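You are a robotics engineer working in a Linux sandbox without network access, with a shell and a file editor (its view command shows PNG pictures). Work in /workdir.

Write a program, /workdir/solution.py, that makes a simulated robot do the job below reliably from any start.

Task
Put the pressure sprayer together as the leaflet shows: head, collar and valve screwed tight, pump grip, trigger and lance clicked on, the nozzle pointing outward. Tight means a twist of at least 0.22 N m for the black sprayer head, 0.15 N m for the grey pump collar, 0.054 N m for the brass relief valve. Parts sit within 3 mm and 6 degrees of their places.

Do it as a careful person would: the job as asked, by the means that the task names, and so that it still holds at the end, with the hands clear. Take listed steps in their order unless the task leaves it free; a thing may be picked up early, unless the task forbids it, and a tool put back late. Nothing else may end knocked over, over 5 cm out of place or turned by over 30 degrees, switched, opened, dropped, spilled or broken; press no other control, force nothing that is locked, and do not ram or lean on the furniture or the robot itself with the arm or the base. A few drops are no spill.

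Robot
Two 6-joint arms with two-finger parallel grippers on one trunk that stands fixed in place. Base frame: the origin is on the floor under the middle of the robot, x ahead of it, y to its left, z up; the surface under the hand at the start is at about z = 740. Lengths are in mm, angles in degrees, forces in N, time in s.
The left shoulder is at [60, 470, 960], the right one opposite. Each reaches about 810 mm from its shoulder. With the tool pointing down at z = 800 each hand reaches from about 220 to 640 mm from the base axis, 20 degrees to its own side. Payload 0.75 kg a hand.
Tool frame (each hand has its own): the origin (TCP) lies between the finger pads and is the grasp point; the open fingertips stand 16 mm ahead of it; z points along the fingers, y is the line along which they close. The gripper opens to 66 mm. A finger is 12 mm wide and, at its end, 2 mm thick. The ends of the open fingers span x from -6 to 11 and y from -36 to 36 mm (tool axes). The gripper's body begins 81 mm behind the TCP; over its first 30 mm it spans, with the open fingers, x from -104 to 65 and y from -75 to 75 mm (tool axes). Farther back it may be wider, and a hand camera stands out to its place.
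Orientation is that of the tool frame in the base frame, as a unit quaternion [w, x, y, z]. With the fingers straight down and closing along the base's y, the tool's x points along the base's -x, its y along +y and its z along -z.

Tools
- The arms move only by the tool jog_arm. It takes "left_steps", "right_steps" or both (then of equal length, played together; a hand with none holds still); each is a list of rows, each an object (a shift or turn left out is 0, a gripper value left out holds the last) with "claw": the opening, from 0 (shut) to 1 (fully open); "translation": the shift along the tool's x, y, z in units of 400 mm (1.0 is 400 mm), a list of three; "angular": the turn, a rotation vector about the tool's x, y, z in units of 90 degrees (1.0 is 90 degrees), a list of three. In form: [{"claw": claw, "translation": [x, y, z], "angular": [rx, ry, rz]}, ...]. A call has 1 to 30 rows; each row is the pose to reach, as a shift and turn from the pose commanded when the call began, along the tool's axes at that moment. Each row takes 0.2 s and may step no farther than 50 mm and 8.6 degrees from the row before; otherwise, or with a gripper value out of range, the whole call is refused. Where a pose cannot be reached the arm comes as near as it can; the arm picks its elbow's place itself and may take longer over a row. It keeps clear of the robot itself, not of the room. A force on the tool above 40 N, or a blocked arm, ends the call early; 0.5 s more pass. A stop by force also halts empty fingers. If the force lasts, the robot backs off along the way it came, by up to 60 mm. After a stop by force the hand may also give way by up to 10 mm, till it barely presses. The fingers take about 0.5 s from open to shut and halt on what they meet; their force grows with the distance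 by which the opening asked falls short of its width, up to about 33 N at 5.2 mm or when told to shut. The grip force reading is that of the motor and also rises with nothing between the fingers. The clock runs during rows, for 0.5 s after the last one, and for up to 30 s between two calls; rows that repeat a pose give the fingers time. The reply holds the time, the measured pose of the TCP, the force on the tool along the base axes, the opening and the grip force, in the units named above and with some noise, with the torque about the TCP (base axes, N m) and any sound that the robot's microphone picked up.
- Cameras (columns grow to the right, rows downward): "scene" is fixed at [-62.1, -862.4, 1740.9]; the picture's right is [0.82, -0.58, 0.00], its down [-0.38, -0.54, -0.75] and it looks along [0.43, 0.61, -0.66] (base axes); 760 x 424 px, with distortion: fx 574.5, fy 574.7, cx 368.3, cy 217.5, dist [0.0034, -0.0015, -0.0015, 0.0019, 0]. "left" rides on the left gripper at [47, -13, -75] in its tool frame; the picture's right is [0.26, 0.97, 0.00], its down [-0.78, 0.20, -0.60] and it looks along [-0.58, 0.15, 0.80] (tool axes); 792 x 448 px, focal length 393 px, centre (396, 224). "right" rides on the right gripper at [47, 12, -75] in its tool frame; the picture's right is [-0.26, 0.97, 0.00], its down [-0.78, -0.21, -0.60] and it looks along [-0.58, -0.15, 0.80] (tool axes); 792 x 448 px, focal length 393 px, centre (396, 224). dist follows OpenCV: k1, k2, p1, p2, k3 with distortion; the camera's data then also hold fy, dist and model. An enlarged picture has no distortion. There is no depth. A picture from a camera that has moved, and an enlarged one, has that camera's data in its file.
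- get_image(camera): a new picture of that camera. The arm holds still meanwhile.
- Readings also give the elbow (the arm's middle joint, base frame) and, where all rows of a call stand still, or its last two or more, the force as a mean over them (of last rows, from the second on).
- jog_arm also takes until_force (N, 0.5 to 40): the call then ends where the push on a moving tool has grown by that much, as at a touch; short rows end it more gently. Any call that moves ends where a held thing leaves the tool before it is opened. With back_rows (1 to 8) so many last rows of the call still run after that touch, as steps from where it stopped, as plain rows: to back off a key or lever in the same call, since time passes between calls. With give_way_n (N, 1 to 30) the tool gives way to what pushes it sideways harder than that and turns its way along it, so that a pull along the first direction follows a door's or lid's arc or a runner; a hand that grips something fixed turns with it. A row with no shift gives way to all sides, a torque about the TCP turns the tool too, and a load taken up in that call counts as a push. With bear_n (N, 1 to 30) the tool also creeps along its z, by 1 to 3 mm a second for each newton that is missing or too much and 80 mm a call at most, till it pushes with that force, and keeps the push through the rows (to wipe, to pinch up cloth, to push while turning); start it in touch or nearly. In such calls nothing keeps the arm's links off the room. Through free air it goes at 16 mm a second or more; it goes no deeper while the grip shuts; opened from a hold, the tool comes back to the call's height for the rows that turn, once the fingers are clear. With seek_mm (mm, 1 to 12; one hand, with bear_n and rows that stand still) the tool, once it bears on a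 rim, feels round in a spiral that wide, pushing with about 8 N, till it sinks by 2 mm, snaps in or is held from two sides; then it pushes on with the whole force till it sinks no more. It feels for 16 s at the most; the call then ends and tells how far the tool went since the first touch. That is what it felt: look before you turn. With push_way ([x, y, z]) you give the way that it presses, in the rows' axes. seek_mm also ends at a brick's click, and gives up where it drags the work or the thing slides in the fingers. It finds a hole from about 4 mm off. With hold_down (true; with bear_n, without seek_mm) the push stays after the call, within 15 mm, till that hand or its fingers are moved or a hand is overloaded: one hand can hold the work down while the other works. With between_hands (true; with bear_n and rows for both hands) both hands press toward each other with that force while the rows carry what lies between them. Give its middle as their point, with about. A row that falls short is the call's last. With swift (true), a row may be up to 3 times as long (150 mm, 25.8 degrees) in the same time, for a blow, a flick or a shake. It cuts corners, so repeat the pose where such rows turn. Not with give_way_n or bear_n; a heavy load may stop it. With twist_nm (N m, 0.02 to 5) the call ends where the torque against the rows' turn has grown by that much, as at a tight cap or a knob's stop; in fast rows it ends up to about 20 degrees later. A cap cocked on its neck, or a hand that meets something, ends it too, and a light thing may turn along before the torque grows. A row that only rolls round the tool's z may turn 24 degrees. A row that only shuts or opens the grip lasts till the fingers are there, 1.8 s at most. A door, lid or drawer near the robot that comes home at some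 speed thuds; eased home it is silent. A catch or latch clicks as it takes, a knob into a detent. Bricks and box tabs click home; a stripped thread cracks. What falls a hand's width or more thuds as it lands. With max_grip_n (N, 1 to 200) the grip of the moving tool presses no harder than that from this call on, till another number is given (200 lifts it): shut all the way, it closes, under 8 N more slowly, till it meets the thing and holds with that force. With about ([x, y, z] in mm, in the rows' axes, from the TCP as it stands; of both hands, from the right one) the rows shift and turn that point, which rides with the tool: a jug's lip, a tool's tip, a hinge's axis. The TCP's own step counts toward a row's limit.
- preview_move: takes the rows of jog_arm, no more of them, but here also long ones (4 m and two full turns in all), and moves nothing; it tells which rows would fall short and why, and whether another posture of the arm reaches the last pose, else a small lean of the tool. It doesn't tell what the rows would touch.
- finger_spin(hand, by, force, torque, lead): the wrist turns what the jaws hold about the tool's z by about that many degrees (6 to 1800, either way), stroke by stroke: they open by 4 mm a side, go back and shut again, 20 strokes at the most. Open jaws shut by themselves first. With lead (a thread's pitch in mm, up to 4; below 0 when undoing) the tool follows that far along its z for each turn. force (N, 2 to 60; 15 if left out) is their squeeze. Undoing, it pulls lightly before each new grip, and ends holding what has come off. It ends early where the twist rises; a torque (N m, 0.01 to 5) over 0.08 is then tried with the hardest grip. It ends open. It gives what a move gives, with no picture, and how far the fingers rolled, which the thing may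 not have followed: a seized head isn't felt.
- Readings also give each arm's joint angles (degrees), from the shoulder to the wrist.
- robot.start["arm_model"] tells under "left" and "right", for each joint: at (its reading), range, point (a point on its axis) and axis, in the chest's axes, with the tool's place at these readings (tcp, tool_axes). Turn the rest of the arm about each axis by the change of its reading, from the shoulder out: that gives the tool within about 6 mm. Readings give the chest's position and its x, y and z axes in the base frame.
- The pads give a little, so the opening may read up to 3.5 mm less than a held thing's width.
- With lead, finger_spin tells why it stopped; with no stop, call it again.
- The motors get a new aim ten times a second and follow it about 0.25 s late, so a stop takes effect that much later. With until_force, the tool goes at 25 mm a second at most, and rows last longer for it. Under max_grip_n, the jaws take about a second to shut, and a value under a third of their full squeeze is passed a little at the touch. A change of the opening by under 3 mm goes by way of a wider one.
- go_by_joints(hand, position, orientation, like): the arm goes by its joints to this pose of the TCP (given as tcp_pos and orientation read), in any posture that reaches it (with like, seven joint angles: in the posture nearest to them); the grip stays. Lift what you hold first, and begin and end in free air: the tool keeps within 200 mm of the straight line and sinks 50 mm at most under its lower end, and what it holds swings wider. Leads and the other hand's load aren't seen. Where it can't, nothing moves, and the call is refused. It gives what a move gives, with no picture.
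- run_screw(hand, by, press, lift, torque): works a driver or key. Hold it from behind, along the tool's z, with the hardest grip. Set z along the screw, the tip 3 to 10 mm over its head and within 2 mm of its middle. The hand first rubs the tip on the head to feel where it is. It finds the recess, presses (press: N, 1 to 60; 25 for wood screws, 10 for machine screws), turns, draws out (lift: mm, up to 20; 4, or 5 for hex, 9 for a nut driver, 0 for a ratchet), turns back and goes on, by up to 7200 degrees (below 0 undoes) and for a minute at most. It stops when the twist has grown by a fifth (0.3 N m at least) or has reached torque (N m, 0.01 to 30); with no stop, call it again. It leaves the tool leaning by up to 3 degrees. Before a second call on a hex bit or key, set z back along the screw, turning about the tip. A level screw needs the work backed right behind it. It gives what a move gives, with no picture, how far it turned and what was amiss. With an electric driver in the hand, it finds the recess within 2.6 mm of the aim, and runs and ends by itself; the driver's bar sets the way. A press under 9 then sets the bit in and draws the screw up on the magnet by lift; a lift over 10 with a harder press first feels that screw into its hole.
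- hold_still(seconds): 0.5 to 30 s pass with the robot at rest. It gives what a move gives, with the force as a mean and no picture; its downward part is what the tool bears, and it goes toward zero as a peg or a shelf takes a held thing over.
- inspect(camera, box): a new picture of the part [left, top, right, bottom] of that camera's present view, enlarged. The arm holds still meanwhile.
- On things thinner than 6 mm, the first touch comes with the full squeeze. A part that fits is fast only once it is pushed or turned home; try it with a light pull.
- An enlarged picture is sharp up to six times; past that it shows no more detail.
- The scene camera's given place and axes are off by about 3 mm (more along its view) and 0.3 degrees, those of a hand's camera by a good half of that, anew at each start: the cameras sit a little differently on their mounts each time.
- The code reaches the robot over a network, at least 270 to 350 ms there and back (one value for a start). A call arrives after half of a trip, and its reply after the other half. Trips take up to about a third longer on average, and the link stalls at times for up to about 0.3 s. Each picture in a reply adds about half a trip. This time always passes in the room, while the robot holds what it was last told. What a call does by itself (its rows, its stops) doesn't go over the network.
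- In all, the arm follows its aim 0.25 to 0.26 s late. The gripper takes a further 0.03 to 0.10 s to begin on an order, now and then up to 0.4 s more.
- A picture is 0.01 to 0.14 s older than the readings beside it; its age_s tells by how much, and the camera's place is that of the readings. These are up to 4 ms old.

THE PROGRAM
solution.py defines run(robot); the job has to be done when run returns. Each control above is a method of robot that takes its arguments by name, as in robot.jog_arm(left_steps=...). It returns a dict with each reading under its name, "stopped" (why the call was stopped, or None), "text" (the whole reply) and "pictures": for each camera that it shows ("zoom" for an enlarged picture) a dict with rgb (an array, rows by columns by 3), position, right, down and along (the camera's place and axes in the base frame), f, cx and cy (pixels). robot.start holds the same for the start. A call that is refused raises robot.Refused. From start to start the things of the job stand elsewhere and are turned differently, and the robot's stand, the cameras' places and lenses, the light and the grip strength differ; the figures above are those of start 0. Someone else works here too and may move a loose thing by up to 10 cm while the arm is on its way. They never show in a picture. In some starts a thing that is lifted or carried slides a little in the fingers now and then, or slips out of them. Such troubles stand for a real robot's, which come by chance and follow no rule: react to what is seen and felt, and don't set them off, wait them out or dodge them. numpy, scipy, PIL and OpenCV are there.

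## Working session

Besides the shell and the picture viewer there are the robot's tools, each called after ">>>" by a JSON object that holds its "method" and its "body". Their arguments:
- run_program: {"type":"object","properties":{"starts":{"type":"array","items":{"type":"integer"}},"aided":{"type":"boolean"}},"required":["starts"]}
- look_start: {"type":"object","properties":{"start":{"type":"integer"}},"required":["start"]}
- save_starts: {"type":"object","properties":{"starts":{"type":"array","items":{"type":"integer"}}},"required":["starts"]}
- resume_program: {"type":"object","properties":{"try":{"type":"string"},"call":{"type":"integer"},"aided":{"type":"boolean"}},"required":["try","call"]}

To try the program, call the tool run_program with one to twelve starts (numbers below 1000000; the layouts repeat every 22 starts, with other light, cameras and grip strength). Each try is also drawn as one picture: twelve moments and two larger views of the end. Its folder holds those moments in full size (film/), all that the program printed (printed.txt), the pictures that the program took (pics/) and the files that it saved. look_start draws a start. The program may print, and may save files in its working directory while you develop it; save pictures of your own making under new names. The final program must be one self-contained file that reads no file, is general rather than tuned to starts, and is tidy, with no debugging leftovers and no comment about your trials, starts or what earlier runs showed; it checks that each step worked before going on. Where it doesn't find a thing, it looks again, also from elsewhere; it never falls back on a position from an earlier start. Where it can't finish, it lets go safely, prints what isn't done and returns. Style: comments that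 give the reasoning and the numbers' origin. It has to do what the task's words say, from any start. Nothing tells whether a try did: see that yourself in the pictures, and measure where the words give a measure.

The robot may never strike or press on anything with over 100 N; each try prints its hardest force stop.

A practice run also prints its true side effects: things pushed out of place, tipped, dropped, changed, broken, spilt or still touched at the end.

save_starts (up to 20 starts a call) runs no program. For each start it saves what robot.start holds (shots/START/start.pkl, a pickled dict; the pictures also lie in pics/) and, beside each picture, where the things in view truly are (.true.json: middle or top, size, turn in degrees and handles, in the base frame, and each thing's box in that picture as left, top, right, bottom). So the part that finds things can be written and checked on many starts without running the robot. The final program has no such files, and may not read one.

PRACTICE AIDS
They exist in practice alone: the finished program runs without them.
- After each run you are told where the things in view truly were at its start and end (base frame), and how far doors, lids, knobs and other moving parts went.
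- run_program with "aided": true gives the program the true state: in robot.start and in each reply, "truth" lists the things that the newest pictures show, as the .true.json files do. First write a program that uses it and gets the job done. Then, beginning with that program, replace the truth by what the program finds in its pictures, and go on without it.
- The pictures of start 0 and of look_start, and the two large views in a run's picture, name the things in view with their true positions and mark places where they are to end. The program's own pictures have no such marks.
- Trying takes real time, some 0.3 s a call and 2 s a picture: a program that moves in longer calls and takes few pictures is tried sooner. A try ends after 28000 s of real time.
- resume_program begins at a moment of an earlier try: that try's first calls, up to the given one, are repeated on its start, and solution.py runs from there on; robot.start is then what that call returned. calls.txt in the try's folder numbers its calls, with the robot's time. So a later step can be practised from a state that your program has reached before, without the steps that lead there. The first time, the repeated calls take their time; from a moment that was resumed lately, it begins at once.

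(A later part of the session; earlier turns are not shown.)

```bash
cd /workdir; cat src/60_pilot.py src/65_grasps.py src/70_eyes.py
```

```text
# --------------------------------------------------------------------------------------
# Moving among the things
# --------------------------------------------------------------------------------------

ROOM = 20.0     # kept clear in long moves: the soft arm strays by up to 11 mm


class Pilot:
    """Plans and makes the arms' moves so that nothing is touched."""

    def __init__(self, rig, world):
        self.rig, self.world = rig, world
        self.random = np.random.default_rng(0)

    def gauge(self, arm, opening=None, ignore=(), alone=False):
        """A function that tells for given joints how far the arm and its load are from everything.

        By default the hand is as it is now. `alone` leaves the other arm out.
        """
        opening = max(arm.width, arm.opening) if opening is None else opening
        load = None if arm.load in ignore else arm.load
        other = self.rig.other(arm)
        other_body, other_hand = other.body(other.joints, other.width), carry(other.tool, hand_skin(other.width))
        things = [thing for thing in self.world.things if thing not in ignore and thing is not load and thing.radius < 150]
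        skins = [carry(thing.pose, thing.skin) for thing in things]
        centres, radii = np.array([thing.centre for thing in things]), np.array([thing.radius for thing in things])
        leaflet = Placed(self.world.fixtures["leaflet"].shape, self.world.board.local)
        own = np.vstack([hand_skin(opening)] + ([carry(load.local, load.skin[::3])] if load else []))

        def room(joints):
            tool, body = arm.tool_at(joints), arm.body(joints, opening)
            if load:
                body = Union(body, Placed(load.shape, tool @ load.local))
            points = carry(tool, own)
            gaps = [(points[:, 2] - self.world.ground(points, 3.0)).min(), leaflet.distance(points).min(), 50]
            if not alone:
                gaps += [other_body.distance(points).min() - 5, body.distance(other_hand).min() - 5]
            near = np.flatnonzero(body.distance(centres) - radii < min(gaps))
            if len(near):
                gaps.append(body.distance(np.vstack([skins[i] for i in near])).min())
            return min(gaps)

        return room

    @staticmethod
    def is_free(arm, room, waypoints):
        """Close to its ends a path may come as near to things as the ends themselves do."""
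        ends = [(arm.tool_at(joints)[:3, 3], room(joints)) for joints in (waypoints[0], waypoints[-1])]
        for a, b in zip(waypoints, waypoints[1:]):
            for share in spaced(abs(b - a) @ [600, 500, 400, 200, 200, 100], 25):
                joints = a + share * (b - a)
                place = arm.tool_at(joints)[:3, 3]
                if room(joints) < min([ROOM] + [gap - 2 + 0.15 * norm(place - end) for end, gap in ends]):
                    return False
        return True

    def route(self, arm, goal):
        """Waypoints to these joints: straight, else over the things, else by some random detour."""
        room, start = self.gauge(arm), arm.joints
        tools = arm.tool_at(start), arm.tool_at(goal)

        def detours():
            yield []
            for back, rise in itertools.product((0, 50), (30, 70, 120, 180, 250)):
                top = min(tool[2, 3] for tool in tools) + rise
                backed = [tool @ shift(z=-back) for tool in tools]
                high = [shift(z=max(0, top - tool[2, 3])) @ tool for tool in backed]
                yield [arm.joints_for(tool) for tool in (backed[0], *high, backed[1])]
                yield [joints - [0, max(0, top - tool[2, 3]) / 500, 0, 0, 0, 0] for joints, tool in zip((start, goal), tools)]
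            for _ in range(150):
                offsets = self.random.normal(size=(2, 3)) * [50, 50, 70] + [-10, 0, 90]
                yield [arm.joints_for(shift(*offset) @ tool) for offset, tool in zip(offsets, tools)]

        for between in detours():
            if all(joints is not None for joints in between) and self.is_free(arm, room, [start, *between, goal]):
                return [*between, goal]
        return None

    def travel(self, arm, tool, ask=True):
        """A long move. The other arm goes out of the way if it has to."""
        goal, other = arm.joints_for(tool), self.rig.other(arm)
        if goal is None:
            raise NoWay(f"a pose is out of the {arm.side} arm's reach")
        crowded = self.gauge(arm)(goal) < min(self.gauge(arm, alone=True)(goal), ROOM) or self.apart(arm, goal) < 2 * ROOM
        waypoints = None if crowded and ask else self.route(arm, goal)
        if waypoints is None and ask:
            if not other.load:
                self.park(other)
            waypoints = self.route(arm, goal)
        if waypoints is None:
            raise NoWay(f"there is no free way for the {arm.side} arm")
        arm.follow([joints - SAG for joints in waypoints], 0.6 if arm.load else 1.0, rest=1)

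    def apart(self, arm, joints):
        """How far the hand would be from the other arm."""
        other = self.rig.other(arm)
        return other.body(other.joints, other.width).distance(carry(arm.tool_at(joints), hand_skin(FULL_OPENING))).min()

    @staticmethod
    def glide(arm, tool, pace=0.3):
        """A short straight move; the aim keeps its present lead over the joints."""
        start, joints = arm.tool, arm.joints
        count = int(norm(tool[:3, 3] - start[:3, 3]) / 12) + 1
        line = [arm.joints_for(blend(start, tool, (i + 1) / count), -1.5) for i in range(count)]
        if any(step is None for step in line):
            raise NoWay(f"a straight move leads out of the {arm.side} arm's reach")
        middle, waypoints = arm.solve(arm.aim) - arm.slack - joints, []
        for before, step in zip([joints] + line, line):
            waypoints.append(step + middle + STICTION * np.clip((step - before) / np.radians(0.2), -1, 1))
        arm.follow([waypoints[0] - line[0] + joints] + waypoints, pace, rest=1)

    def park(self, arm):
        if norm((arm.tool - mirrored(arm, *PARKED))[:3, 3]) > 30:
            self.travel(arm, mirrored(arm, *PARKED), ask=False)

    def back_off(self, arm):
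        """Draws the empty hand back along its fingers until it could open freely, or as far as it can."""
        room, target = self.gauge(arm, FULL_OPENING, alone=True), None
        for back in range(10, 101, 10):
            joints = arm.joints_for(arm.tool @ shift(z=-back), -1)
            if joints is None:
                break
            target = arm.tool_at(joints)
            if back >= 35 and room(joints) > 10:
                break
        self.glide(arm, shift(z=30) @ arm.tool if target is None else target)

    def watch(self, arm, points, distance=220.0, elevation=25.0, unlike=(), ignore=()):
        """Takes the free hand to where its camera sees these points well, and not along `unlike`."""
        arm.opening = FULL_OPENING
        middle, room, found = points.mean(0), self.gauge(arm), []
        other = self.rig.other(arm)
        blockers = Union(other.body(other.joints, other.width), *[Placed(thing.shape, thing.pose) for thing in self.world.things
                         if thing not in ignore and norm(thing.centre - middle) < thing.radius + distance])
        sight = unit(np.array([0, 0, 20]) - arm.mount[:3, 3])       # the gap between the open fingertips
        for azimuth, pitch, roll in itertools.product(range(-180, 180, 15), range(25, 125, 12), (0, 180)):
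            axes = tool_axes(azimuth, pitch, roll)
            way = axes @ sight
            for far in (distance, 1.4 * distance):
                eye = middle - far * way
                tool = pose(axes, eye - axes @ arm.mount[:3, 3])
                joints = arm.joints_for(tool, 3) if way[2] < 0 else None
                if joints is not None:
                    cost = (abs(np.degrees(np.arcsin(-way[2])) - elevation) / 25 + far / distance + norm(joints - arm.joints) / 3
                            + sum(3 * (way @ seen) ** 4 for seen in unlike))
                    found.append((cost, len(found), tool, joints, eye))
        best = []
        for cost, index, tool, joints, eye in sorted(found):
            if len(best) > 2 and cost > sorted(best)[2][0]:
                break
            if room(joints) > ROOM + 10:
                best.append((cost + 6 * blockers.hides(points, eye).mean(), index, tool))
        for _, _, tool in sorted(best)[:5]:
            if self.route(arm, arm.joints_for(tool)):
                return self.travel(arm, tool, ask=False)
        raise NoWay(f"the {arm.side} hand finds no place to look from")


# --------------------------------------------------------------------------------------
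# Choosing the hand and the grasp
# --------------------------------------------------------------------------------------

PAD_X = 4.0     # the middle of the pads near the fingertips, along the tool's x


class Hold:
    """A place to take a part: `height` up its axis and `aside` of it, where it is `width` thick.

    `depth` is the pads' spot along the tool's z; `cost` ranks the hold among the part's others.
    """

    def __init__(self, height, width, depth, cost=0.0, aside=0.0, squeeze=200):
        self.height, self.width, self.depth, self.cost = height, width, depth, cost
        self.aside, self.squeeze = aside, squeeze
        self.opening = min(FULL_OPENING, width + 18)

    def grasp(self, azimuth, pitch, roll):
        """The tool's pose in the part's frame. At pitch 90 it comes along the axis, from the top."""
        return shift(z=self.height) @ pose(tool_axes(azimuth, pitch, roll)) @ shift(-PAD_X, self.aside, -self.depth)


# For each part the best pitch and the holds. Long parts go in from high up, where the arm
# reaches only with a flatter hand. The seal is taken lightly by its wall, so that it stays round.
HOLDS = {
    "flask": (60, [Hold(143, 42.4, 10), Hold(117, 53.8, 6, cost=1)]),
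    "strainer": (70, [Hold(86.5, 42, 10)]),
    "seal": (90, [Hold(2.1, 4, depth, cost, aside, squeeze=12) for aside in (19.2, -19.2) for depth, cost in ((13, 0), (15.5, 2))]),
    "head": (75, [Hold(57.5, 33, 11), Hold(36, 52, 7, cost=0.5)]),
    "barrel": (60, [Hold(116.5, 32.2, 10)]),
    "rod": (60, [Hold(133, 8, 7)]),
    "collar": (75, [Hold(11.5, 42.2, 10)]),
    "grip": (75, [Hold(20.5, 38, 8)]),
    "valve": (65, [Hold(18, 15.8, 10)]),
    "trigger": (75, [Hold(16.5, 20.6, 11)]),
    "lance": (70, [Hold(26, 15.6, 8)]),
}


def strain(arm, tool):
    """How awkward a pose is for the arm: near a limit, the stretched elbow or the straight wrist."""
    joints = arm.joints_for(tool, 1.5)
    if joints is None:
        return np.inf
    _, _, elbow, forearm, wrist, roll = np.degrees(joints)
    return (max(0, 42 - elbow) / 15 + 0.4 * (forearm / 90) ** 2 + max(0, 35 - wrist) / 15
            + max(0, wrist - 110) / 10 + (roll / 170) ** 4)


def fits_hand(part, hold, grasp):
    """Whether the hand, on its way in and while it shuts, touches the part with the pads alone."""
    for width, back in ((hold.width + 1, 0), (hold.opening, 0), (hold.opening, 15), (hold.opening, 35)):
        hand = Union(PALM, *[Placed(FINGER, frame) for frame in finger_frames(width)])
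        if Placed(hand, grasp @ shift(z=-back)).distance(part.skin).min() < (3 if width == hold.opening else -0.5):
            return False
    return True


class Plan:
    """Which arm takes a part by which hold and grasp, and how the part arrives turned about its axis."""

    def __init__(self, cost, arm, hold, grasp, yaw):
        self.cost, self.arm, self.hold, self.grasp, self.yaw = cost, arm, hold, grasp, yaw


def plan_grasps(pilot, part, goals, any_yaw=True, pitches=range(90, -1, -10)):
    """The ways to take the part where it is and bring it to each goal, the best first."""
    options, azimuths = [], np.arange(0, 360, 15)
    best_pitch, holds = HOLDS[part.name]
    for hold, pitch, roll in itertools.product(holds, pitches, (0, 180)):
        grasps = [hold.grasp(azimuth, pitch, roll) for azimuth in azimuths]
        # The hand's own camera sees the part's foot only within these angles from the tool's axis.
        foot = inverse(grasps[0])[:3, 3] - pilot.rig.arms["left"].mount[:3, 3]
        blind = not 10 < np.degrees(np.arctan2(-foot[0], foot[2])) < 60
        for arm in pilot.rig.arms.values():
            picks = [strain(arm, part.pose @ grasp) if (part.pose @ grasp)[2, 2] < -0.25 else np.inf for grasp in grasps]
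            if min(picks) == np.inf:
                continue
            places = [max(strain(arm, goal @ grasp) for goal in goals) for grasp in grasps]
            for i, pick in enumerate(picks):
                for j in range(len(grasps)) if any_yaw else [i]:
                    cost = 0.5 * pick + places[j] + hold.cost + abs(pitch - best_pitch) / 40 + roll / 400 + 0.6 * blind
                    if cost < np.inf:
                        options.append((cost, arm, hold, grasps[i], grasps[j], azimuths[j] - azimuths[i]))
    gauges, rooms = {}, {}

    def room(arm, hold, grasp, picking):
        opening, frame = (hold.opening, part.pose) if picking else (hold.width + 8, goals[-1])
        if (arm, opening) not in gauges:
            gauges[arm, opening] = pilot.gauge(arm, opening, [part], alone=True)
        key = arm, picking, id(grasp)
        if key not in rooms:
            rooms[key] = np.inf if fits_hand(part, hold, grasp) else -1
            for back in (0, 20, 45):
                joints = arm.joints_for(frame @ grasp @ shift(z=-back)) if rooms[key] > 0 else None
                rooms[key] = -1 if joints is None else min(rooms[key], gauges[arm, opening](joints))
        return rooms[key]

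    plans = []
    for cost, arm, hold, taken, given, yaw in sorted(options, key=lambda option: option[0]):
        if len(plans) > 3 and cost > plans[3].cost:
            break
        if room(arm, hold, taken, True) > 0.8 and room(arm, hold, given, False) > 0.5:
            cost += 3 / room(arm, hold, taken, True) + 1 / room(arm, hold, given, False)
            rivals = [plan for plan in plans if plan.grasp is taken and plan.arm is arm]
            if all(cost < rival.cost for rival in rivals):
                plans = [plan for plan in plans if plan not in rivals] + [Plan(cost, arm, hold, taken, yaw)]
                plans.sort(key=lambda plan: plan.cost)
    return plans[:4]


# --------------------------------------------------------------------------------------
# Looking for things and at them
# --------------------------------------------------------------------------------------

SEEN = 0.42     # in enlarged pictures a part matches by 0.45 to 0.9, an empty place by under 0.35


def doubt(thing, tilt, mm, yaw=None):
    """The spread of a thing's pose. The turn of a round thing about its axis can't be seen."""
    return spread([tilt, tilt, 0 if thing.turned else tilt if yaw is None else yaw], np.array(mm))


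def ring(frame, radius, heights):
    return carry(frame, np.vstack([Lathe.circle(1, 0.6) * radius + UP * height for height in heights]))


class Eyes:
    """Keeps the world's things where the cameras see them."""

    def __init__(self, rig, world, pilot):
        self.rig, self.world, self.pilot = rig, world, pilot
        self.boards = {}

    def survey(self):
        """Looks over the table with all cameras, calibrates them and finds the board and the parts."""
        rig, world = self.rig, self.world
        for arm in rig.arms.values():
            arm.follow([arm.joints_for(mirrored(arm, *PARKED))])
            arm.go(arm.joints_for(mirrored(arm, *PARKED)))
        for rise in (0, 15, 30):
            views = [rig.look("scene")] + [rig.zoom("scene", middle, 190) for middle in SCENE_DETAILS]
            for arm in rig.arms.values():
                for stop in [shift(z=rise) @ mirrored(arm, *stop) for stop in SURVEY]:
                    if arm.joints_for(stop) is not None:
                        arm.follow([arm.joints_for(stop)], rest=1)
                        views.append(rig.look(arm.side))
                arm.follow([arm.joints_for(mirrored(arm, *PARKED))])
            views = [view for view in views if view is not None]
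            sightings, points = calibrate(rig, views)
            if min(sightings[side] for side in SIDES) > 150:
                break
        else:
            raise Trouble("the cameras show too little to calibrate them")
        tints = [Tints(view, self.boards) for view in views]
        world.find_board(tints)
        points = points[world.on_table(points)]
        level(rig, views, points, world.ground(points))
        world.fit_board(views)
        # Large parts come first: what is found hides no longer as a small part of its colour.
        for part in sorted(world.parts.values(), key=lambda part: (part.name not in HOLDERS, -part.radius)):
            world.find(part, tints)
        for part in world.parts.values():
            if part.local is None:
                self.seek(part)

    def views(self, arms, points, margin=8.0):
        """Enlarged pictures of the points from those of these hands that see them."""
        views = [self.rig.zoom(arm.side, points, margin) for arm in arms]
        if not any(views):
            raise Trouble("no hand's camera looks that way")
        return [view for view in views if view is not None]

    def fit(self, views, doubts):
        """Fits the things to the views, and returns those that are seen. The others stay where they were."""
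        before = {thing: thing.local for thing in doubts}
        quality = Fit(views, doubts, self.world.things).quality
        for thing in doubts:
            if quality[thing] < SEEN:
                thing.local = before[thing]
        return [thing for thing in doubts if quality[thing] >= SEEN]

    def search(self, views, thing, guesses, doubts):
        """Fits the thing from the few guesses whose edges lie closest to the pictures'. True if it is seen."""
        before, merits, best = thing.local, [], (SEEN, None)
        for thing.local in guesses:
            sightings = [Sighting(view, thing, self.world.things, 12.0) for view in views]
            near = np.concatenate([(s.strengths * np.exp(-s.offsets ** 2 / 8)).max(1, initial=0) for s in sightings])
            merits.append(near.sum() / (len(near) + 10))
        for index in np.argsort(merits)[:-5:-1]:
            thing.local = guesses[index]
            quality = Fit(views, {thing: doubts}, self.world.things).quality[thing]
            if quality > best[0]:
                best = quality, thing.local
        thing.local = before if best[1] is None else best[1]
        return best[1] is not None

    def look_in_hand(self, arm, others=()):
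        """Measures how the part sits in the fingers; it may have slid down or swung about the pads."""
        part = arm.load
        views = self.views([arm, *others], carry(part.pose, part.skin), 20)
        if not self.fit(views, {part: doubt(part, 4, 2.5)}):
            pads, down = np.add(PADS, (PAD_X, 0, 0)), -arm.tool[2, :3]
            guesses = [pose(turn_y(np.radians(angle)), pads + slide * down) @ shift(*-pads) @ part.local
                       for angle in range(-72, 73, 6) for slide in (0, 4, 8)]
            if not self.search(views, part, guesses, doubt(part, 4, 2.0)):
                raise Trouble(f"the {part.name} is not to be seen in the fingers")

    def look_round(self, points, distance, elevation, picture, ignore=()):
        """Two pictures of the points from differing sides, by the nearest hands that are free."""
        arms = sorted((arm for arm in self.rig.arms.values() if not arm.load),
                      key=lambda arm: norm(arm.shoulder - points.mean(0)))
        views = []
        for arm in arms:
            with contextlib.suppress(NoWay):
                while len(views) < 2:
                    unlike = [unit(points.mean(0) - view.frame[:3, 3]) for view in views]
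                    self.pilot.watch(arm, points, distance, elevation, unlike, ignore)
                    views += picture(arm)
        return views

    def confirm(self, part):
        """Looks closely at a loose part. True if it is there."""
        points = carry(part.pose, part.skin[::len(part.skin) // 20])
        views = self.look_round(points, 170 + 2 * part.radius, 45, lambda arm: self.views([arm], points, 15), [part])
        return bool(views and self.fit(views, {part: doubt(part, 4, 2.5)}))

    def seek(self, part, near=None):
        """Finds a loose part anew: first round a point, then all over the table."""
        part.local = part.arm = None
        board = self.world.board.local
        areas = [carry(board, (x, y, 0)) for y in (-420, -140, 140, 420) for x in (-230, 20)]
        if near is not None:
            areas = [np.r_[near[:2], TABLE_Z]] + sorted(areas, key=lambda area: norm(area - near))
        tints = []
        for area in areas:
            views = self.look_round(ring(shift(*area), 70, [15]), 300, 55, lambda arm: [self.rig.look(arm.side)])
            views.append(self.rig.zoom("scene", area, 190))
            tints += [Tints(view, self.boards) for view in views if view is not None]
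            if self.world.find(part, tints) > FOUND and self.confirm(part):
                return
            part.local = None
        raise Lost(f"the {part.name} is nowhere to be seen on the table")
```

```bash
cd /workdir; cat src/75_hands.py src/80_sprayer.py src/85_screwing.py
```

```text
# --------------------------------------------------------------------------------------
# Taking parts and putting them down
# --------------------------------------------------------------------------------------

class Hands:
    """Takes loose parts, however they lie, and lets go of them again."""

    def __init__(self, rig, world, pilot, eyes):
        self.rig, self.world, self.pilot, self.eyes = rig, world, pilot, eyes

    def take(self, part, goals, any_yaw=True):
        """Grasps the part so that it can be brought to the goals, and returns the plan."""
        for _ in range(5):
            plans = plan_grasps(self.pilot, part, goals, any_yaw)
            if not plans:
                self.turn_over(part, goals, any_yaw)
            elif plan := self.grasp(part, plans):
                return plan
        raise Trouble(f"the {part.name} could not be taken")

    def grasp(self, part, plans):
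        """Follows the first plan that has a free way. If the part has moved, finds it and returns None."""
        for plan in plans:
            with contextlib.suppress(NoWay):
                plan.arm.opening = plan.hold.opening
                self.pilot.travel(plan.arm, part.pose @ plan.grasp @ shift(z=-45))
                break
        else:
            raise Trouble(f"there is no free way to the {part.name}")
        arm, hold, expected = plan.arm, plan.hold, part.centre
        # Someone may move the part while the hand is on its way, so it is looked at twice more.
        for back, tolerance in ((20, spread(2, 2.5)), (0, spread(1.5, 1.3))):
            views = self.eyes.views([arm], carry(part.pose, part.skin))
            across = np.hypot(0.7, 1.5 * norm(part.pose[:2, :3].T))     # it rests, so its height is known best
            if not self.eyes.fit(views, {part: doubt(part, 1, across, 2)}) or norm(part.centre - expected) > 8:
                self.pilot.back_off(arm)
                self.eyes.seek(part, expected)
                return None
            target = part.pose @ plan.grasp @ shift(z=-back)
            self.pilot.glide(arm, target)
            arm.settle(target, tolerance)
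        arm.set_fingers(hold.width + 5)
        arm.set_fingers(0, rows=3, max_grip_n=hold.squeeze)
        # The pads give, so the opening reads up to 3.5 mm less than the width.
        if not max(1.0, hold.width - 4.5) < arm.width < hold.width + 2.5:
            raise Trouble(f"the fingers shut to {arm.width:.0f} mm on the {part.name}, not to {hold.width:.0f}")
        part.local, part.arm, arm.load = inverse(arm.tool) @ part.pose, arm, part
        return plan

    def lift(self, arm):
        """High enough to clear the board's cups."""
        rises = [rise for rise in (45, 35, 25) if arm.joints_for(shift(z=rise) @ arm.tool, -1) is not None]
        self.pilot.glide(arm, shift(z=rises[0]) @ arm.tool if rises else arm.tool @ shift(z=-40))

    def release(self, arm):
        part = arm.load
        arm.relax()
        part.local, part.arm, arm.load = part.pose, None, None
        self.open(arm, arm.width + 9)
        self.pilot.back_off(arm)

    @staticmethod
    def open(arm, opening):
        arm.set_fingers(opening, rows=3, max_grip_n=200)

    def free_spots(self, part, wish):
        """Level places with room for the part and a hand, the nearest to `wish` first."""
        spots = carry(self.world.board.local, list(itertools.product(range(-250, 61, 30), range(-360, 361, 30), [0])))
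        spots[:, 2] = self.world.ground(spots)
        clear = self.world.clearance(spots, [part]) - part.radius
        usable = (abs(self.world.off_board(spots)) > 0.7 * part.radius + 10) & (clear > 10)
        cost = norm(spots - wish) + 8 * np.maximum(0, 60 - clear)
        return spots[usable][np.argsort(cost[usable])]

    def put(self, arm, place):
        """Sets the held part down in this pose."""
        part = arm.load
        self.pilot.travel(arm, shift(z=30) @ place @ inverse(part.local))
        self.eyes.look_in_hand(arm)
        for rise in (8, -1):
            self.pilot.glide(arm, shift(z=rise) @ place @ inverse(part.local))
            arm.settle(shift(z=rise) @ place @ inverse(part.local), spread(2, np.array([4, 4, 2])), tries=3)
        self.release(arm)
        part.local = place

    def put_aside(self, arm):
        """Sets the held part down wherever this grasp lets it rest."""
        part = arm.load
        room = self.pilot.gauge(arm, arm.width + 9, [part], alone=True)
        rests = [rest for rest in part.rests() if abs(rest[2, 2]) < 0.99 or not part.turned]
        rests += [spin(yaw) for yaw in range(0, 360, 15) if part.turned]
        if part.turned:
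            rests = [rest @ spin(yaw) for rest in rests for yaw in range(0, 360, 30 if rest[2, 2] < 0.99 else 360)]
        for spot in self.free_spots(part, part.centre)[:40:4]:
            places = [shift(*spot) @ rest for rest in rests]
            costs = [strain(arm, place @ inverse(part.local)) + strain(arm, shift(z=30) @ place @ inverse(part.local))
                     - 3 * place[2, 2] for place in places]
            for index in np.argsort(costs):
                if costs[index] < np.inf and room(arm.joints_for(places[index] @ inverse(part.local))) > 0:
                    return self.put(arm, places[index])
        raise Trouble(f"there is no place to put the {part.name} down")

    def turn_over(self, part, goals, any_yaw):
        """No single grasp will do, so the part is first laid down where and how the next one will."""
        now, middle = part.local, carry(self.world.board.local, (-110, 0, 0))
        for wish in ((part.centre + middle) / 2, middle):
            spot, found = self.free_spots(part, wish)[0], []
            for rest in [rest for rest in part.rests() if rest[2, 2] > -0.5]:
                place = shift(*spot) @ rest
                if round(heading(rest[:3, 0])) % 45 == 0:
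                    first = plan_grasps(self.pilot, part, [shift(z=30) @ place, place], part.turned, range(80, -61, -20))
                    part.local = place
                    second = first and plan_grasps(self.pilot, part, goals, any_yaw)
                    part.local = now
                    if second:
                        found.append((first[0].cost + second[0].cost, first, place))
            if found:
                _, plans, place = min(found, key=lambda way: way[0])
                if plan := self.grasp(part, plans):
                    self.lift(plan.arm)
                    self.put(plan.arm, place @ spin(plan.yaw))
                return
        raise Trouble(f"no grasp reaches the {part.name} where it lies")


# --------------------------------------------------------------------------------------
# The sprayer as it grows
# --------------------------------------------------------------------------------------

class Step:
    """How a part goes on. Heights are those of the part's foot above the flask's, read from pictures.

    seat: its height when home; `aside` of the flask's axis, along the head's x.
    mouths: the heights at which it has to find its way into or over another part, and that part.
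    rest: how far above its seat it is let go. There a screw rests on its thread, and a tube slides home.
    play: how closely it is centred over a mouth.
    """

    def __init__(self, seat, mouths, rest=0.0, aside=0.0, play=0.6, clicks=False):
        self.seat, self.mouths, self.rest, self.aside = seat, mouths, rest, aside
        self.play, self.clicks = play, clicks


STEPS = {
    "strainer": Step(65, [(150, "flask")], rest=4, play=0.9),
    "seal": Step(153, [(161, "strainer")], rest=7),
    "head": Step(136, [(157.2, "seal"), (150, "flask")], rest=10, play=0.7),
    "barrel": Step(83, [(198, "head")], rest=5, play=1.0),
    "rod": Step(87, [(201, "barrel")], rest=4, play=0.9),
    "collar": Step(188.3, [(215, "rod"), (201, "head")], rest=8.2, play=0.7),
    "grip": Step(214.3, [(229, "rod")], clicks=True),
    "valve": Step(173.15, [(182, "head")], rest=4, aside=VALVE_HOLE),
    "trigger": Step(173, [(182, "head")], aside=TRIGGER_HOLE, clicks=True),
    "lance": Step(167.8, [(182, "head")], aside=LANCE_HOLE, clicks=True),
}


class Sprayer:
    """The flask and the parts that are home on it. It stands free, so it is measured again and again."""

    def __init__(self, world, eyes):
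        self.eyes, self.parts = eyes, world.parts
        self.flask, self.head = world.parts["flask"], world.parts["head"]
        self.fitted = []

    @property
    def anchor(self):
        """The part by which the whole is located."""
        return self.head if self.head in self.fitted else self.flask

    def frame(self, part=None):
        """The upright frame at the flask's foot, as this part shows it; x points to the lance."""
        part = part or self.anchor
        top = carry(part.pose, UP * part.skin[:, 2].max())
        foot = part.pose[2, 3] - (STEPS[part.name].seat if part.name in STEPS else 0)
        return shift(*top[:2], foot) @ spin(heading(self.head.pose[:3, 0]) if self.head in self.fitted else 0)

    def place(self, part, height, by=None):
        """The pose of the part at this height over its seat's axis."""
        return self.frame(by) @ shift(STEPS[part.name].aside, 0, height)

    def offset(self, part):
        """The part's pose in the frame of its seat."""
        return inverse(self.place(part, STEPS[part.name].seat)) @ part.pose

    def align(self):
        """Takes all fitted parts along to where the anchor was seen."""
        frame = self.frame()
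        self.flask.local = frame
        for part in self.fitted:
            part.local = frame @ shift(STEPS[part.name].aside, 0, STEPS[part.name].seat)

    def add(self, part):
        self.fitted.append(part)
        self.align()

    def outline(self):
        """Points round the sprayer's upper half, whichever way its handle points."""
        return ring(self.frame(), 88 if self.head.arm is None and self.holds(self.head) else 45, [90, 215])

    def holds(self, part):
        """Whether the part has found its way in."""
        step, offset = STEPS[part.name], self.offset(part)
        return norm(offset[:2, 3]) < 5 and -3 < offset[2, 3] < step.mouths[-1][0] - step.seat - 1.2 and offset[2, 2] > 0.98

    def locate(self, arms):
        """Measures the sprayer from these hands. It may have been turned on the table, or moved."""
        views, anchor = self.eyes.views(arms, self.outline()), self.anchor
        if not (self.eyes.fit(views, {anchor: doubt(anchor, 0, [3, 3, 1], 3)}) and self.find_heading(views)):
            if not self.eyes.fit(views, {self.flask: doubt(self.flask, 0, [12, 12, 1])}):
                self.seek()
                raise Trouble("the sprayer is not where it stood")
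            self.follow_flask()
            if not self.find_heading(views):
                raise Trouble("the sprayer's head is not to be seen on the flask")
        self.align()
        return views

    def follow_flask(self):
        if self.head in self.fitted:
            self.head.local = self.place(self.head, STEPS["head"].seat, self.flask)

    def find_heading(self, views):
        """Most of the head looks the same all round, so its handle alone has to match too."""
        head = self.head
        if head not in self.fitted:
            return True
        sightings = [Sighting(view, head, self.eyes.world.things, 1.2) for view in views]
        arms = np.concatenate([s.matches()[norm((s.points - head.pose[:3, 3])[:, :2]) > 30] for s in sightings])
        return arms.sum() / (len(arms) + 5) > 0.3 or self.search_heading(views)

    def search_heading(self, views):
        guesses = [self.head.local @ spin(yaw) for yaw in range(0, 360, 6)]
        return self.eyes.search(views, self.head, guesses, doubt(self.head, 0, [2, 2, 1.5], 3))

    def seek(self):
        """Finds the flask anew, and what is on it."""
        near, fitted, self.fitted = self.flask.centre, self.fitted, []
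        for part in fitted:
            part.local = None
        self.eyes.seek(self.flask, near)
        if fitted and self.flask.pose[2, 2] < 0.95:
            raise Lost("the sprayer lies on its side")
        self.fitted, self.head.local = fitted, self.flask.local if self.head in fitted else self.head.local
        self.follow_flask()
        self.align()

    def look_at(self, part, arms):
        """Measures a part that was let go on the sprayer. True if it is seen to have found its way in."""
        step, yaw = STEPS[part.name], spin(heading(self.offset(part)[:3, 0]))
        low, high = (self.place(part, height) @ yaw for height in (step.seat, step.seat + step.rest))
        points = np.vstack([carry(frame, part.skin) for frame in (low, high)])
        views = self.eyes.views(arms, points[points[:, 2] > self.frame()[2, 3] + step.mouths[-1][0] - 15], 22)
        guesses = [self.place(part, height) @ yaw for height in np.arange(step.seat, min(step.mouths[0][0], step.seat + 30) + 1, 1.5)]
        if not self.eyes.search(views, part, guesses + [part.local], doubt(part, 2, 1.5)):
            return False
        anchor = self.anchor
        self.eyes.fit(views, {part: doubt(part, 1, 0.7), anchor: doubt(anchor, 0, [1.5, 1.5, 1], 1.5)})
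        self.align()
        return self.holds(part)


# --------------------------------------------------------------------------------------
# Screwing
# --------------------------------------------------------------------------------------

class Thread:
    """A screwed part's lead (mm a turn) and the twist that the task asks for (N m), and how it is turned.

    The hand comes from above, presses with `press` N and rolls by `span` degrees. The pressed
    flask holds about 0.03 N m for each newton and then turns on the table; that makes a clutch,
    set to some twice the twist asked, which keeps the thread from stripping.
    """

    def __init__(self, lead, twist, hold, press, span, lean=0.0):
        self.lead, self.twist, self.hold, self.press, self.span, self.lean = lead, twist, hold, press, span, lean


# The valve stands 21 mm from the pump grip: there the hand leans away, and its strokes are short.
THREADS = {
    "head": Thread(4.0, 0.22, Hold(37, 52, 8), press=14, span=330),
    "collar": Thread(3.0, 0.15, Hold(11, 42.4, 9), press=11, span=330),
    "valve": Thread(1.25, 0.054, Hold(19.5, 15.8, 10), press=5, span=40, lean=11),
}
ROLL_LIMIT = 168.0      # the wrist rolls 180 degrees each way
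HEADING = 20.0          # with the handle towards the robot, both hands reach all three holes


def push(sprayer, part, force):
    """A downward force on the part that points into the flask's foot, and so doesn't tip it."""
    step = STEPS[part.name]
    return force * (sprayer.frame()[:3, :3] @ [-0.6 * step.aside / step.seat, 0, -1])


class Screwer:
    """Screws one part down from where it rests on its thread; the other hand watches."""

    def __init__(self, job, part):
        self.pilot, self.eyes, self.sprayer = job.pilot, job.eyes, job.sprayer
        self.part, self.thread = part, THREADS[part.name]
        self.opening = min(FULL_OPENING, self.thread.hold.width * 1.2 + 4.5)
        ways = itertools.product(job.rig.arms.values(), (0, 180))
        self.arm, self.side = min(ways, key=lambda way: strain(way[0], self.grip_pose(way[1])))
        self.watcher = job.rig.other(self.arm)

    def grip_pose(self, roll, back=0.0):
        """The tool round the part, with the wrist's axis through it. At roll 0 the fingers shut across the handle."""
        hold, part = self.thread.hold, self.part
        towards = heading(self.sprayer.head.pose[:3, 0])
        return (shift(*carry(part.pose, UP * hold.height)) @ pose(tool_axes(towards, 90 - self.thread.lean, roll))
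                @ shift(z=-hold.depth - back))

    def first_roll(self):
        """The roll at which a stroke begins, and how far the wrist can turn from there."""
        if self.thread.lean:
            return self.side - self.thread.span / 2, self.thread.span
        wrist = np.degrees(self.arm.solve(self.grip_pose(0))[5] - self.arm.errors[5])
        roll = -ROLL_LIMIT - wrist
        if not self.part.turned:
            roll += max(0, (-roll + 15) % 180 - 30)     # within 15 degrees of square to the handle
        return roll, min(self.thread.span, ROLL_LIMIT - wrist - roll)

    def rolling(self, aim, angle):
        count = int(abs(angle) / ROW_DEGREES) + 1
        return [aim @ spin(angle * (i + 1) / count) for i in range(count)]

    def take_place(self):
        """Brings the open fingers round the part, wound back. Returns how far they can turn."""
        arm, (roll, span) = self.arm, self.first_roll()
        target = self.grip_pose(roll)
        joints = arm.joints_for(target, -1)
        if joints is None:
            raise NoWay(f"the {self.part.name} is out of the reach of an upright hand")
        if norm((arm.tool - target)[:3, 3]) > 40:
            arm.opening = self.opening
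            self.pilot.travel(arm, self.grip_pose(roll, 25))
        elif abs(joints[5] - arm.joints[5]) > 0.1:
            arm.send(self.rolling(arm.aim, np.degrees(joints[5] - arm.joints[5])))
        if norm((arm.tool - target)[:3, 3]) > 12:
            arm.settle(self.grip_pose(roll, 22), spread(3, np.array([2, 2, 6])))
            self.pilot.glide(arm, target)
        arm.settle(target, spread(np.array([1.5, 1.5, 4]), np.array([1.2, 1.2, 1.6])))
        return span

    def strokes(self, angle, count=1):
        """Shuts, presses, turns, eases and opens; between strokes the hand winds back."""
        arm, rows = self.arm, []
        arm.relax()
        eased = arm.aim
        pressed = arm.chain(arm.pressing(arm.joints, push(self.sprayer, self.part, self.thread.press)))[2]
        between = [blend(eased, pressed, share) for share in np.linspace(0, 1, int(self.thread.press / 4) + 2)[1:]]
        for stroke in range(count):
            rows += [(aim, self.opening) for aim in self.rolling(eased @ spin(angle), -angle) + [eased] if stroke]
            rows += [(aim, 0) for aim in [eased, *between, *self.rolling(pressed, angle)]]
            rows += [(aim @ spin(angle), 0) for aim in [*between[::-1], eased, eased]]
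            rows.append((eased @ spin(angle), self.opening))
        arm.send(*zip(*rows), max_grip_n=200)
        self.turned(angle)

    def turned(self, angle):
        """After a stroke. The fingers that turn the head have to rise over its handle."""
        if not self.part.turned:
            self.part.local = self.part.local @ spin(-angle)
            self.pilot.glide(self.arm, self.arm.tool @ shift(z=-25))

    def mean_twist(self, count):
        """Turns on in small steps, and averages the readings, which scatter by 0.04 N m."""
        twists = []
        for _ in range(count):
            self.arm.send(self.rolling(self.arm.aim, 4.0))
            twists.append(self.arm.reading("moment")[2])
        return np.mean(twists)

    def tighten(self):
        """One slow stroke. Returns the twist that the part bore, beyond the wrist's own friction."""
        arm, count = self.arm, 8
        friction = self.mean_twist(count // 2)
        arm.send(self.rolling(arm.aim, -2.0 * count))
        arm.relax()
        arm.set_fingers(0, max_grip_n=200)
        arm.follow([arm.pressing(arm.joints, push(self.sprayer, self.part, self.thread.press))], 0.15, rest=1)
        arm.send(self.rolling(arm.aim, 7.0))
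        twist = self.mean_twist(count) - friction
        arm.relax()
        Hands.open(arm, self.opening)
        self.turned(7 + 4 * count)
        return twist

    def gap(self):
        """Looks how far the part still stands above its seat."""
        sprayer, part, arms = self.sprayer, self.part, [self.arm, self.watcher]
        offset = sprayer.offset(part)
        views = sprayer.locate(arms)
        part.local = sprayer.place(part, STEPS[part.name].seat + offset[2, 3]) @ spin(heading(offset[:3, 0]))
        if self.thread.lean:
            views = self.eyes.views(arms, carry(part.pose, part.skin), 20)
        doubts = {part: doubt(part, 0.5, [1, 1, self.thread.lead], 4), sprayer.anchor: doubt(sprayer.anchor, 0, 0.7, 1)}
        if part not in self.eyes.fit(views, doubts) or not sprayer.holds(part):
            raise Trouble(f"the {part.name} is no longer seen on its thread")
        sprayer.align()
        return sprayer.offset(part)[2, 3]

    def run(self):
        thread, sprayer, part = self.thread, self.sprayer, self.part
        self.take_place()
        self.pilot.watch(self.watcher, ring(sprayer.place(part, STEPS[part.name].seat), 12, [0, 10, 20]), 310, 20,
                         ignore=[sprayer.flask, *sprayer.fitted, part])
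        gap = first = self.gap()
        turns = 0.0
        while turns < STEPS[part.name].rest / thread.lead + 3:
            span = self.take_place()
            left = 360 * gap / thread.lead
            if left < 75:
                turns += 0.1
                if self.tighten() > 1.2 * thread.twist:
                    break
            else:
                count = int(np.clip(left / span, 1, 4)) if thread.lean else 1
                self.strokes(min(span, left + 30), count)
                turns += min(span, left + 30) * count / 360
            gap = self.gap()
            if gap > 0.6 + max(0, first - 0.5 * thread.lead * (turns - 1)):
                raise Trouble(f"the {part.name} doesn't go down its thread")
        else:
            raise Trouble(f"the {part.name} doesn't get tight")
        if abs(self.gap()) > 1.5:
            raise Trouble(f"the {part.name} is tight but not on its seat")
        if part.name == "collar":
            self.face_robot()
        self.pilot.back_off(self.arm)

    def face_robot(self):
        """Turns the whole sprayer on by its tight collar until the handle points the handy way."""
        angle = (heading(self.sprayer.head.pose[:3, 0]) - HEADING) % 360
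        if 15 < angle < 345:
            self.strokes(min(angle, self.take_place()))
            self.sprayer.head.local = self.sprayer.head.local @ spin(-angle)
            self.gap()
```

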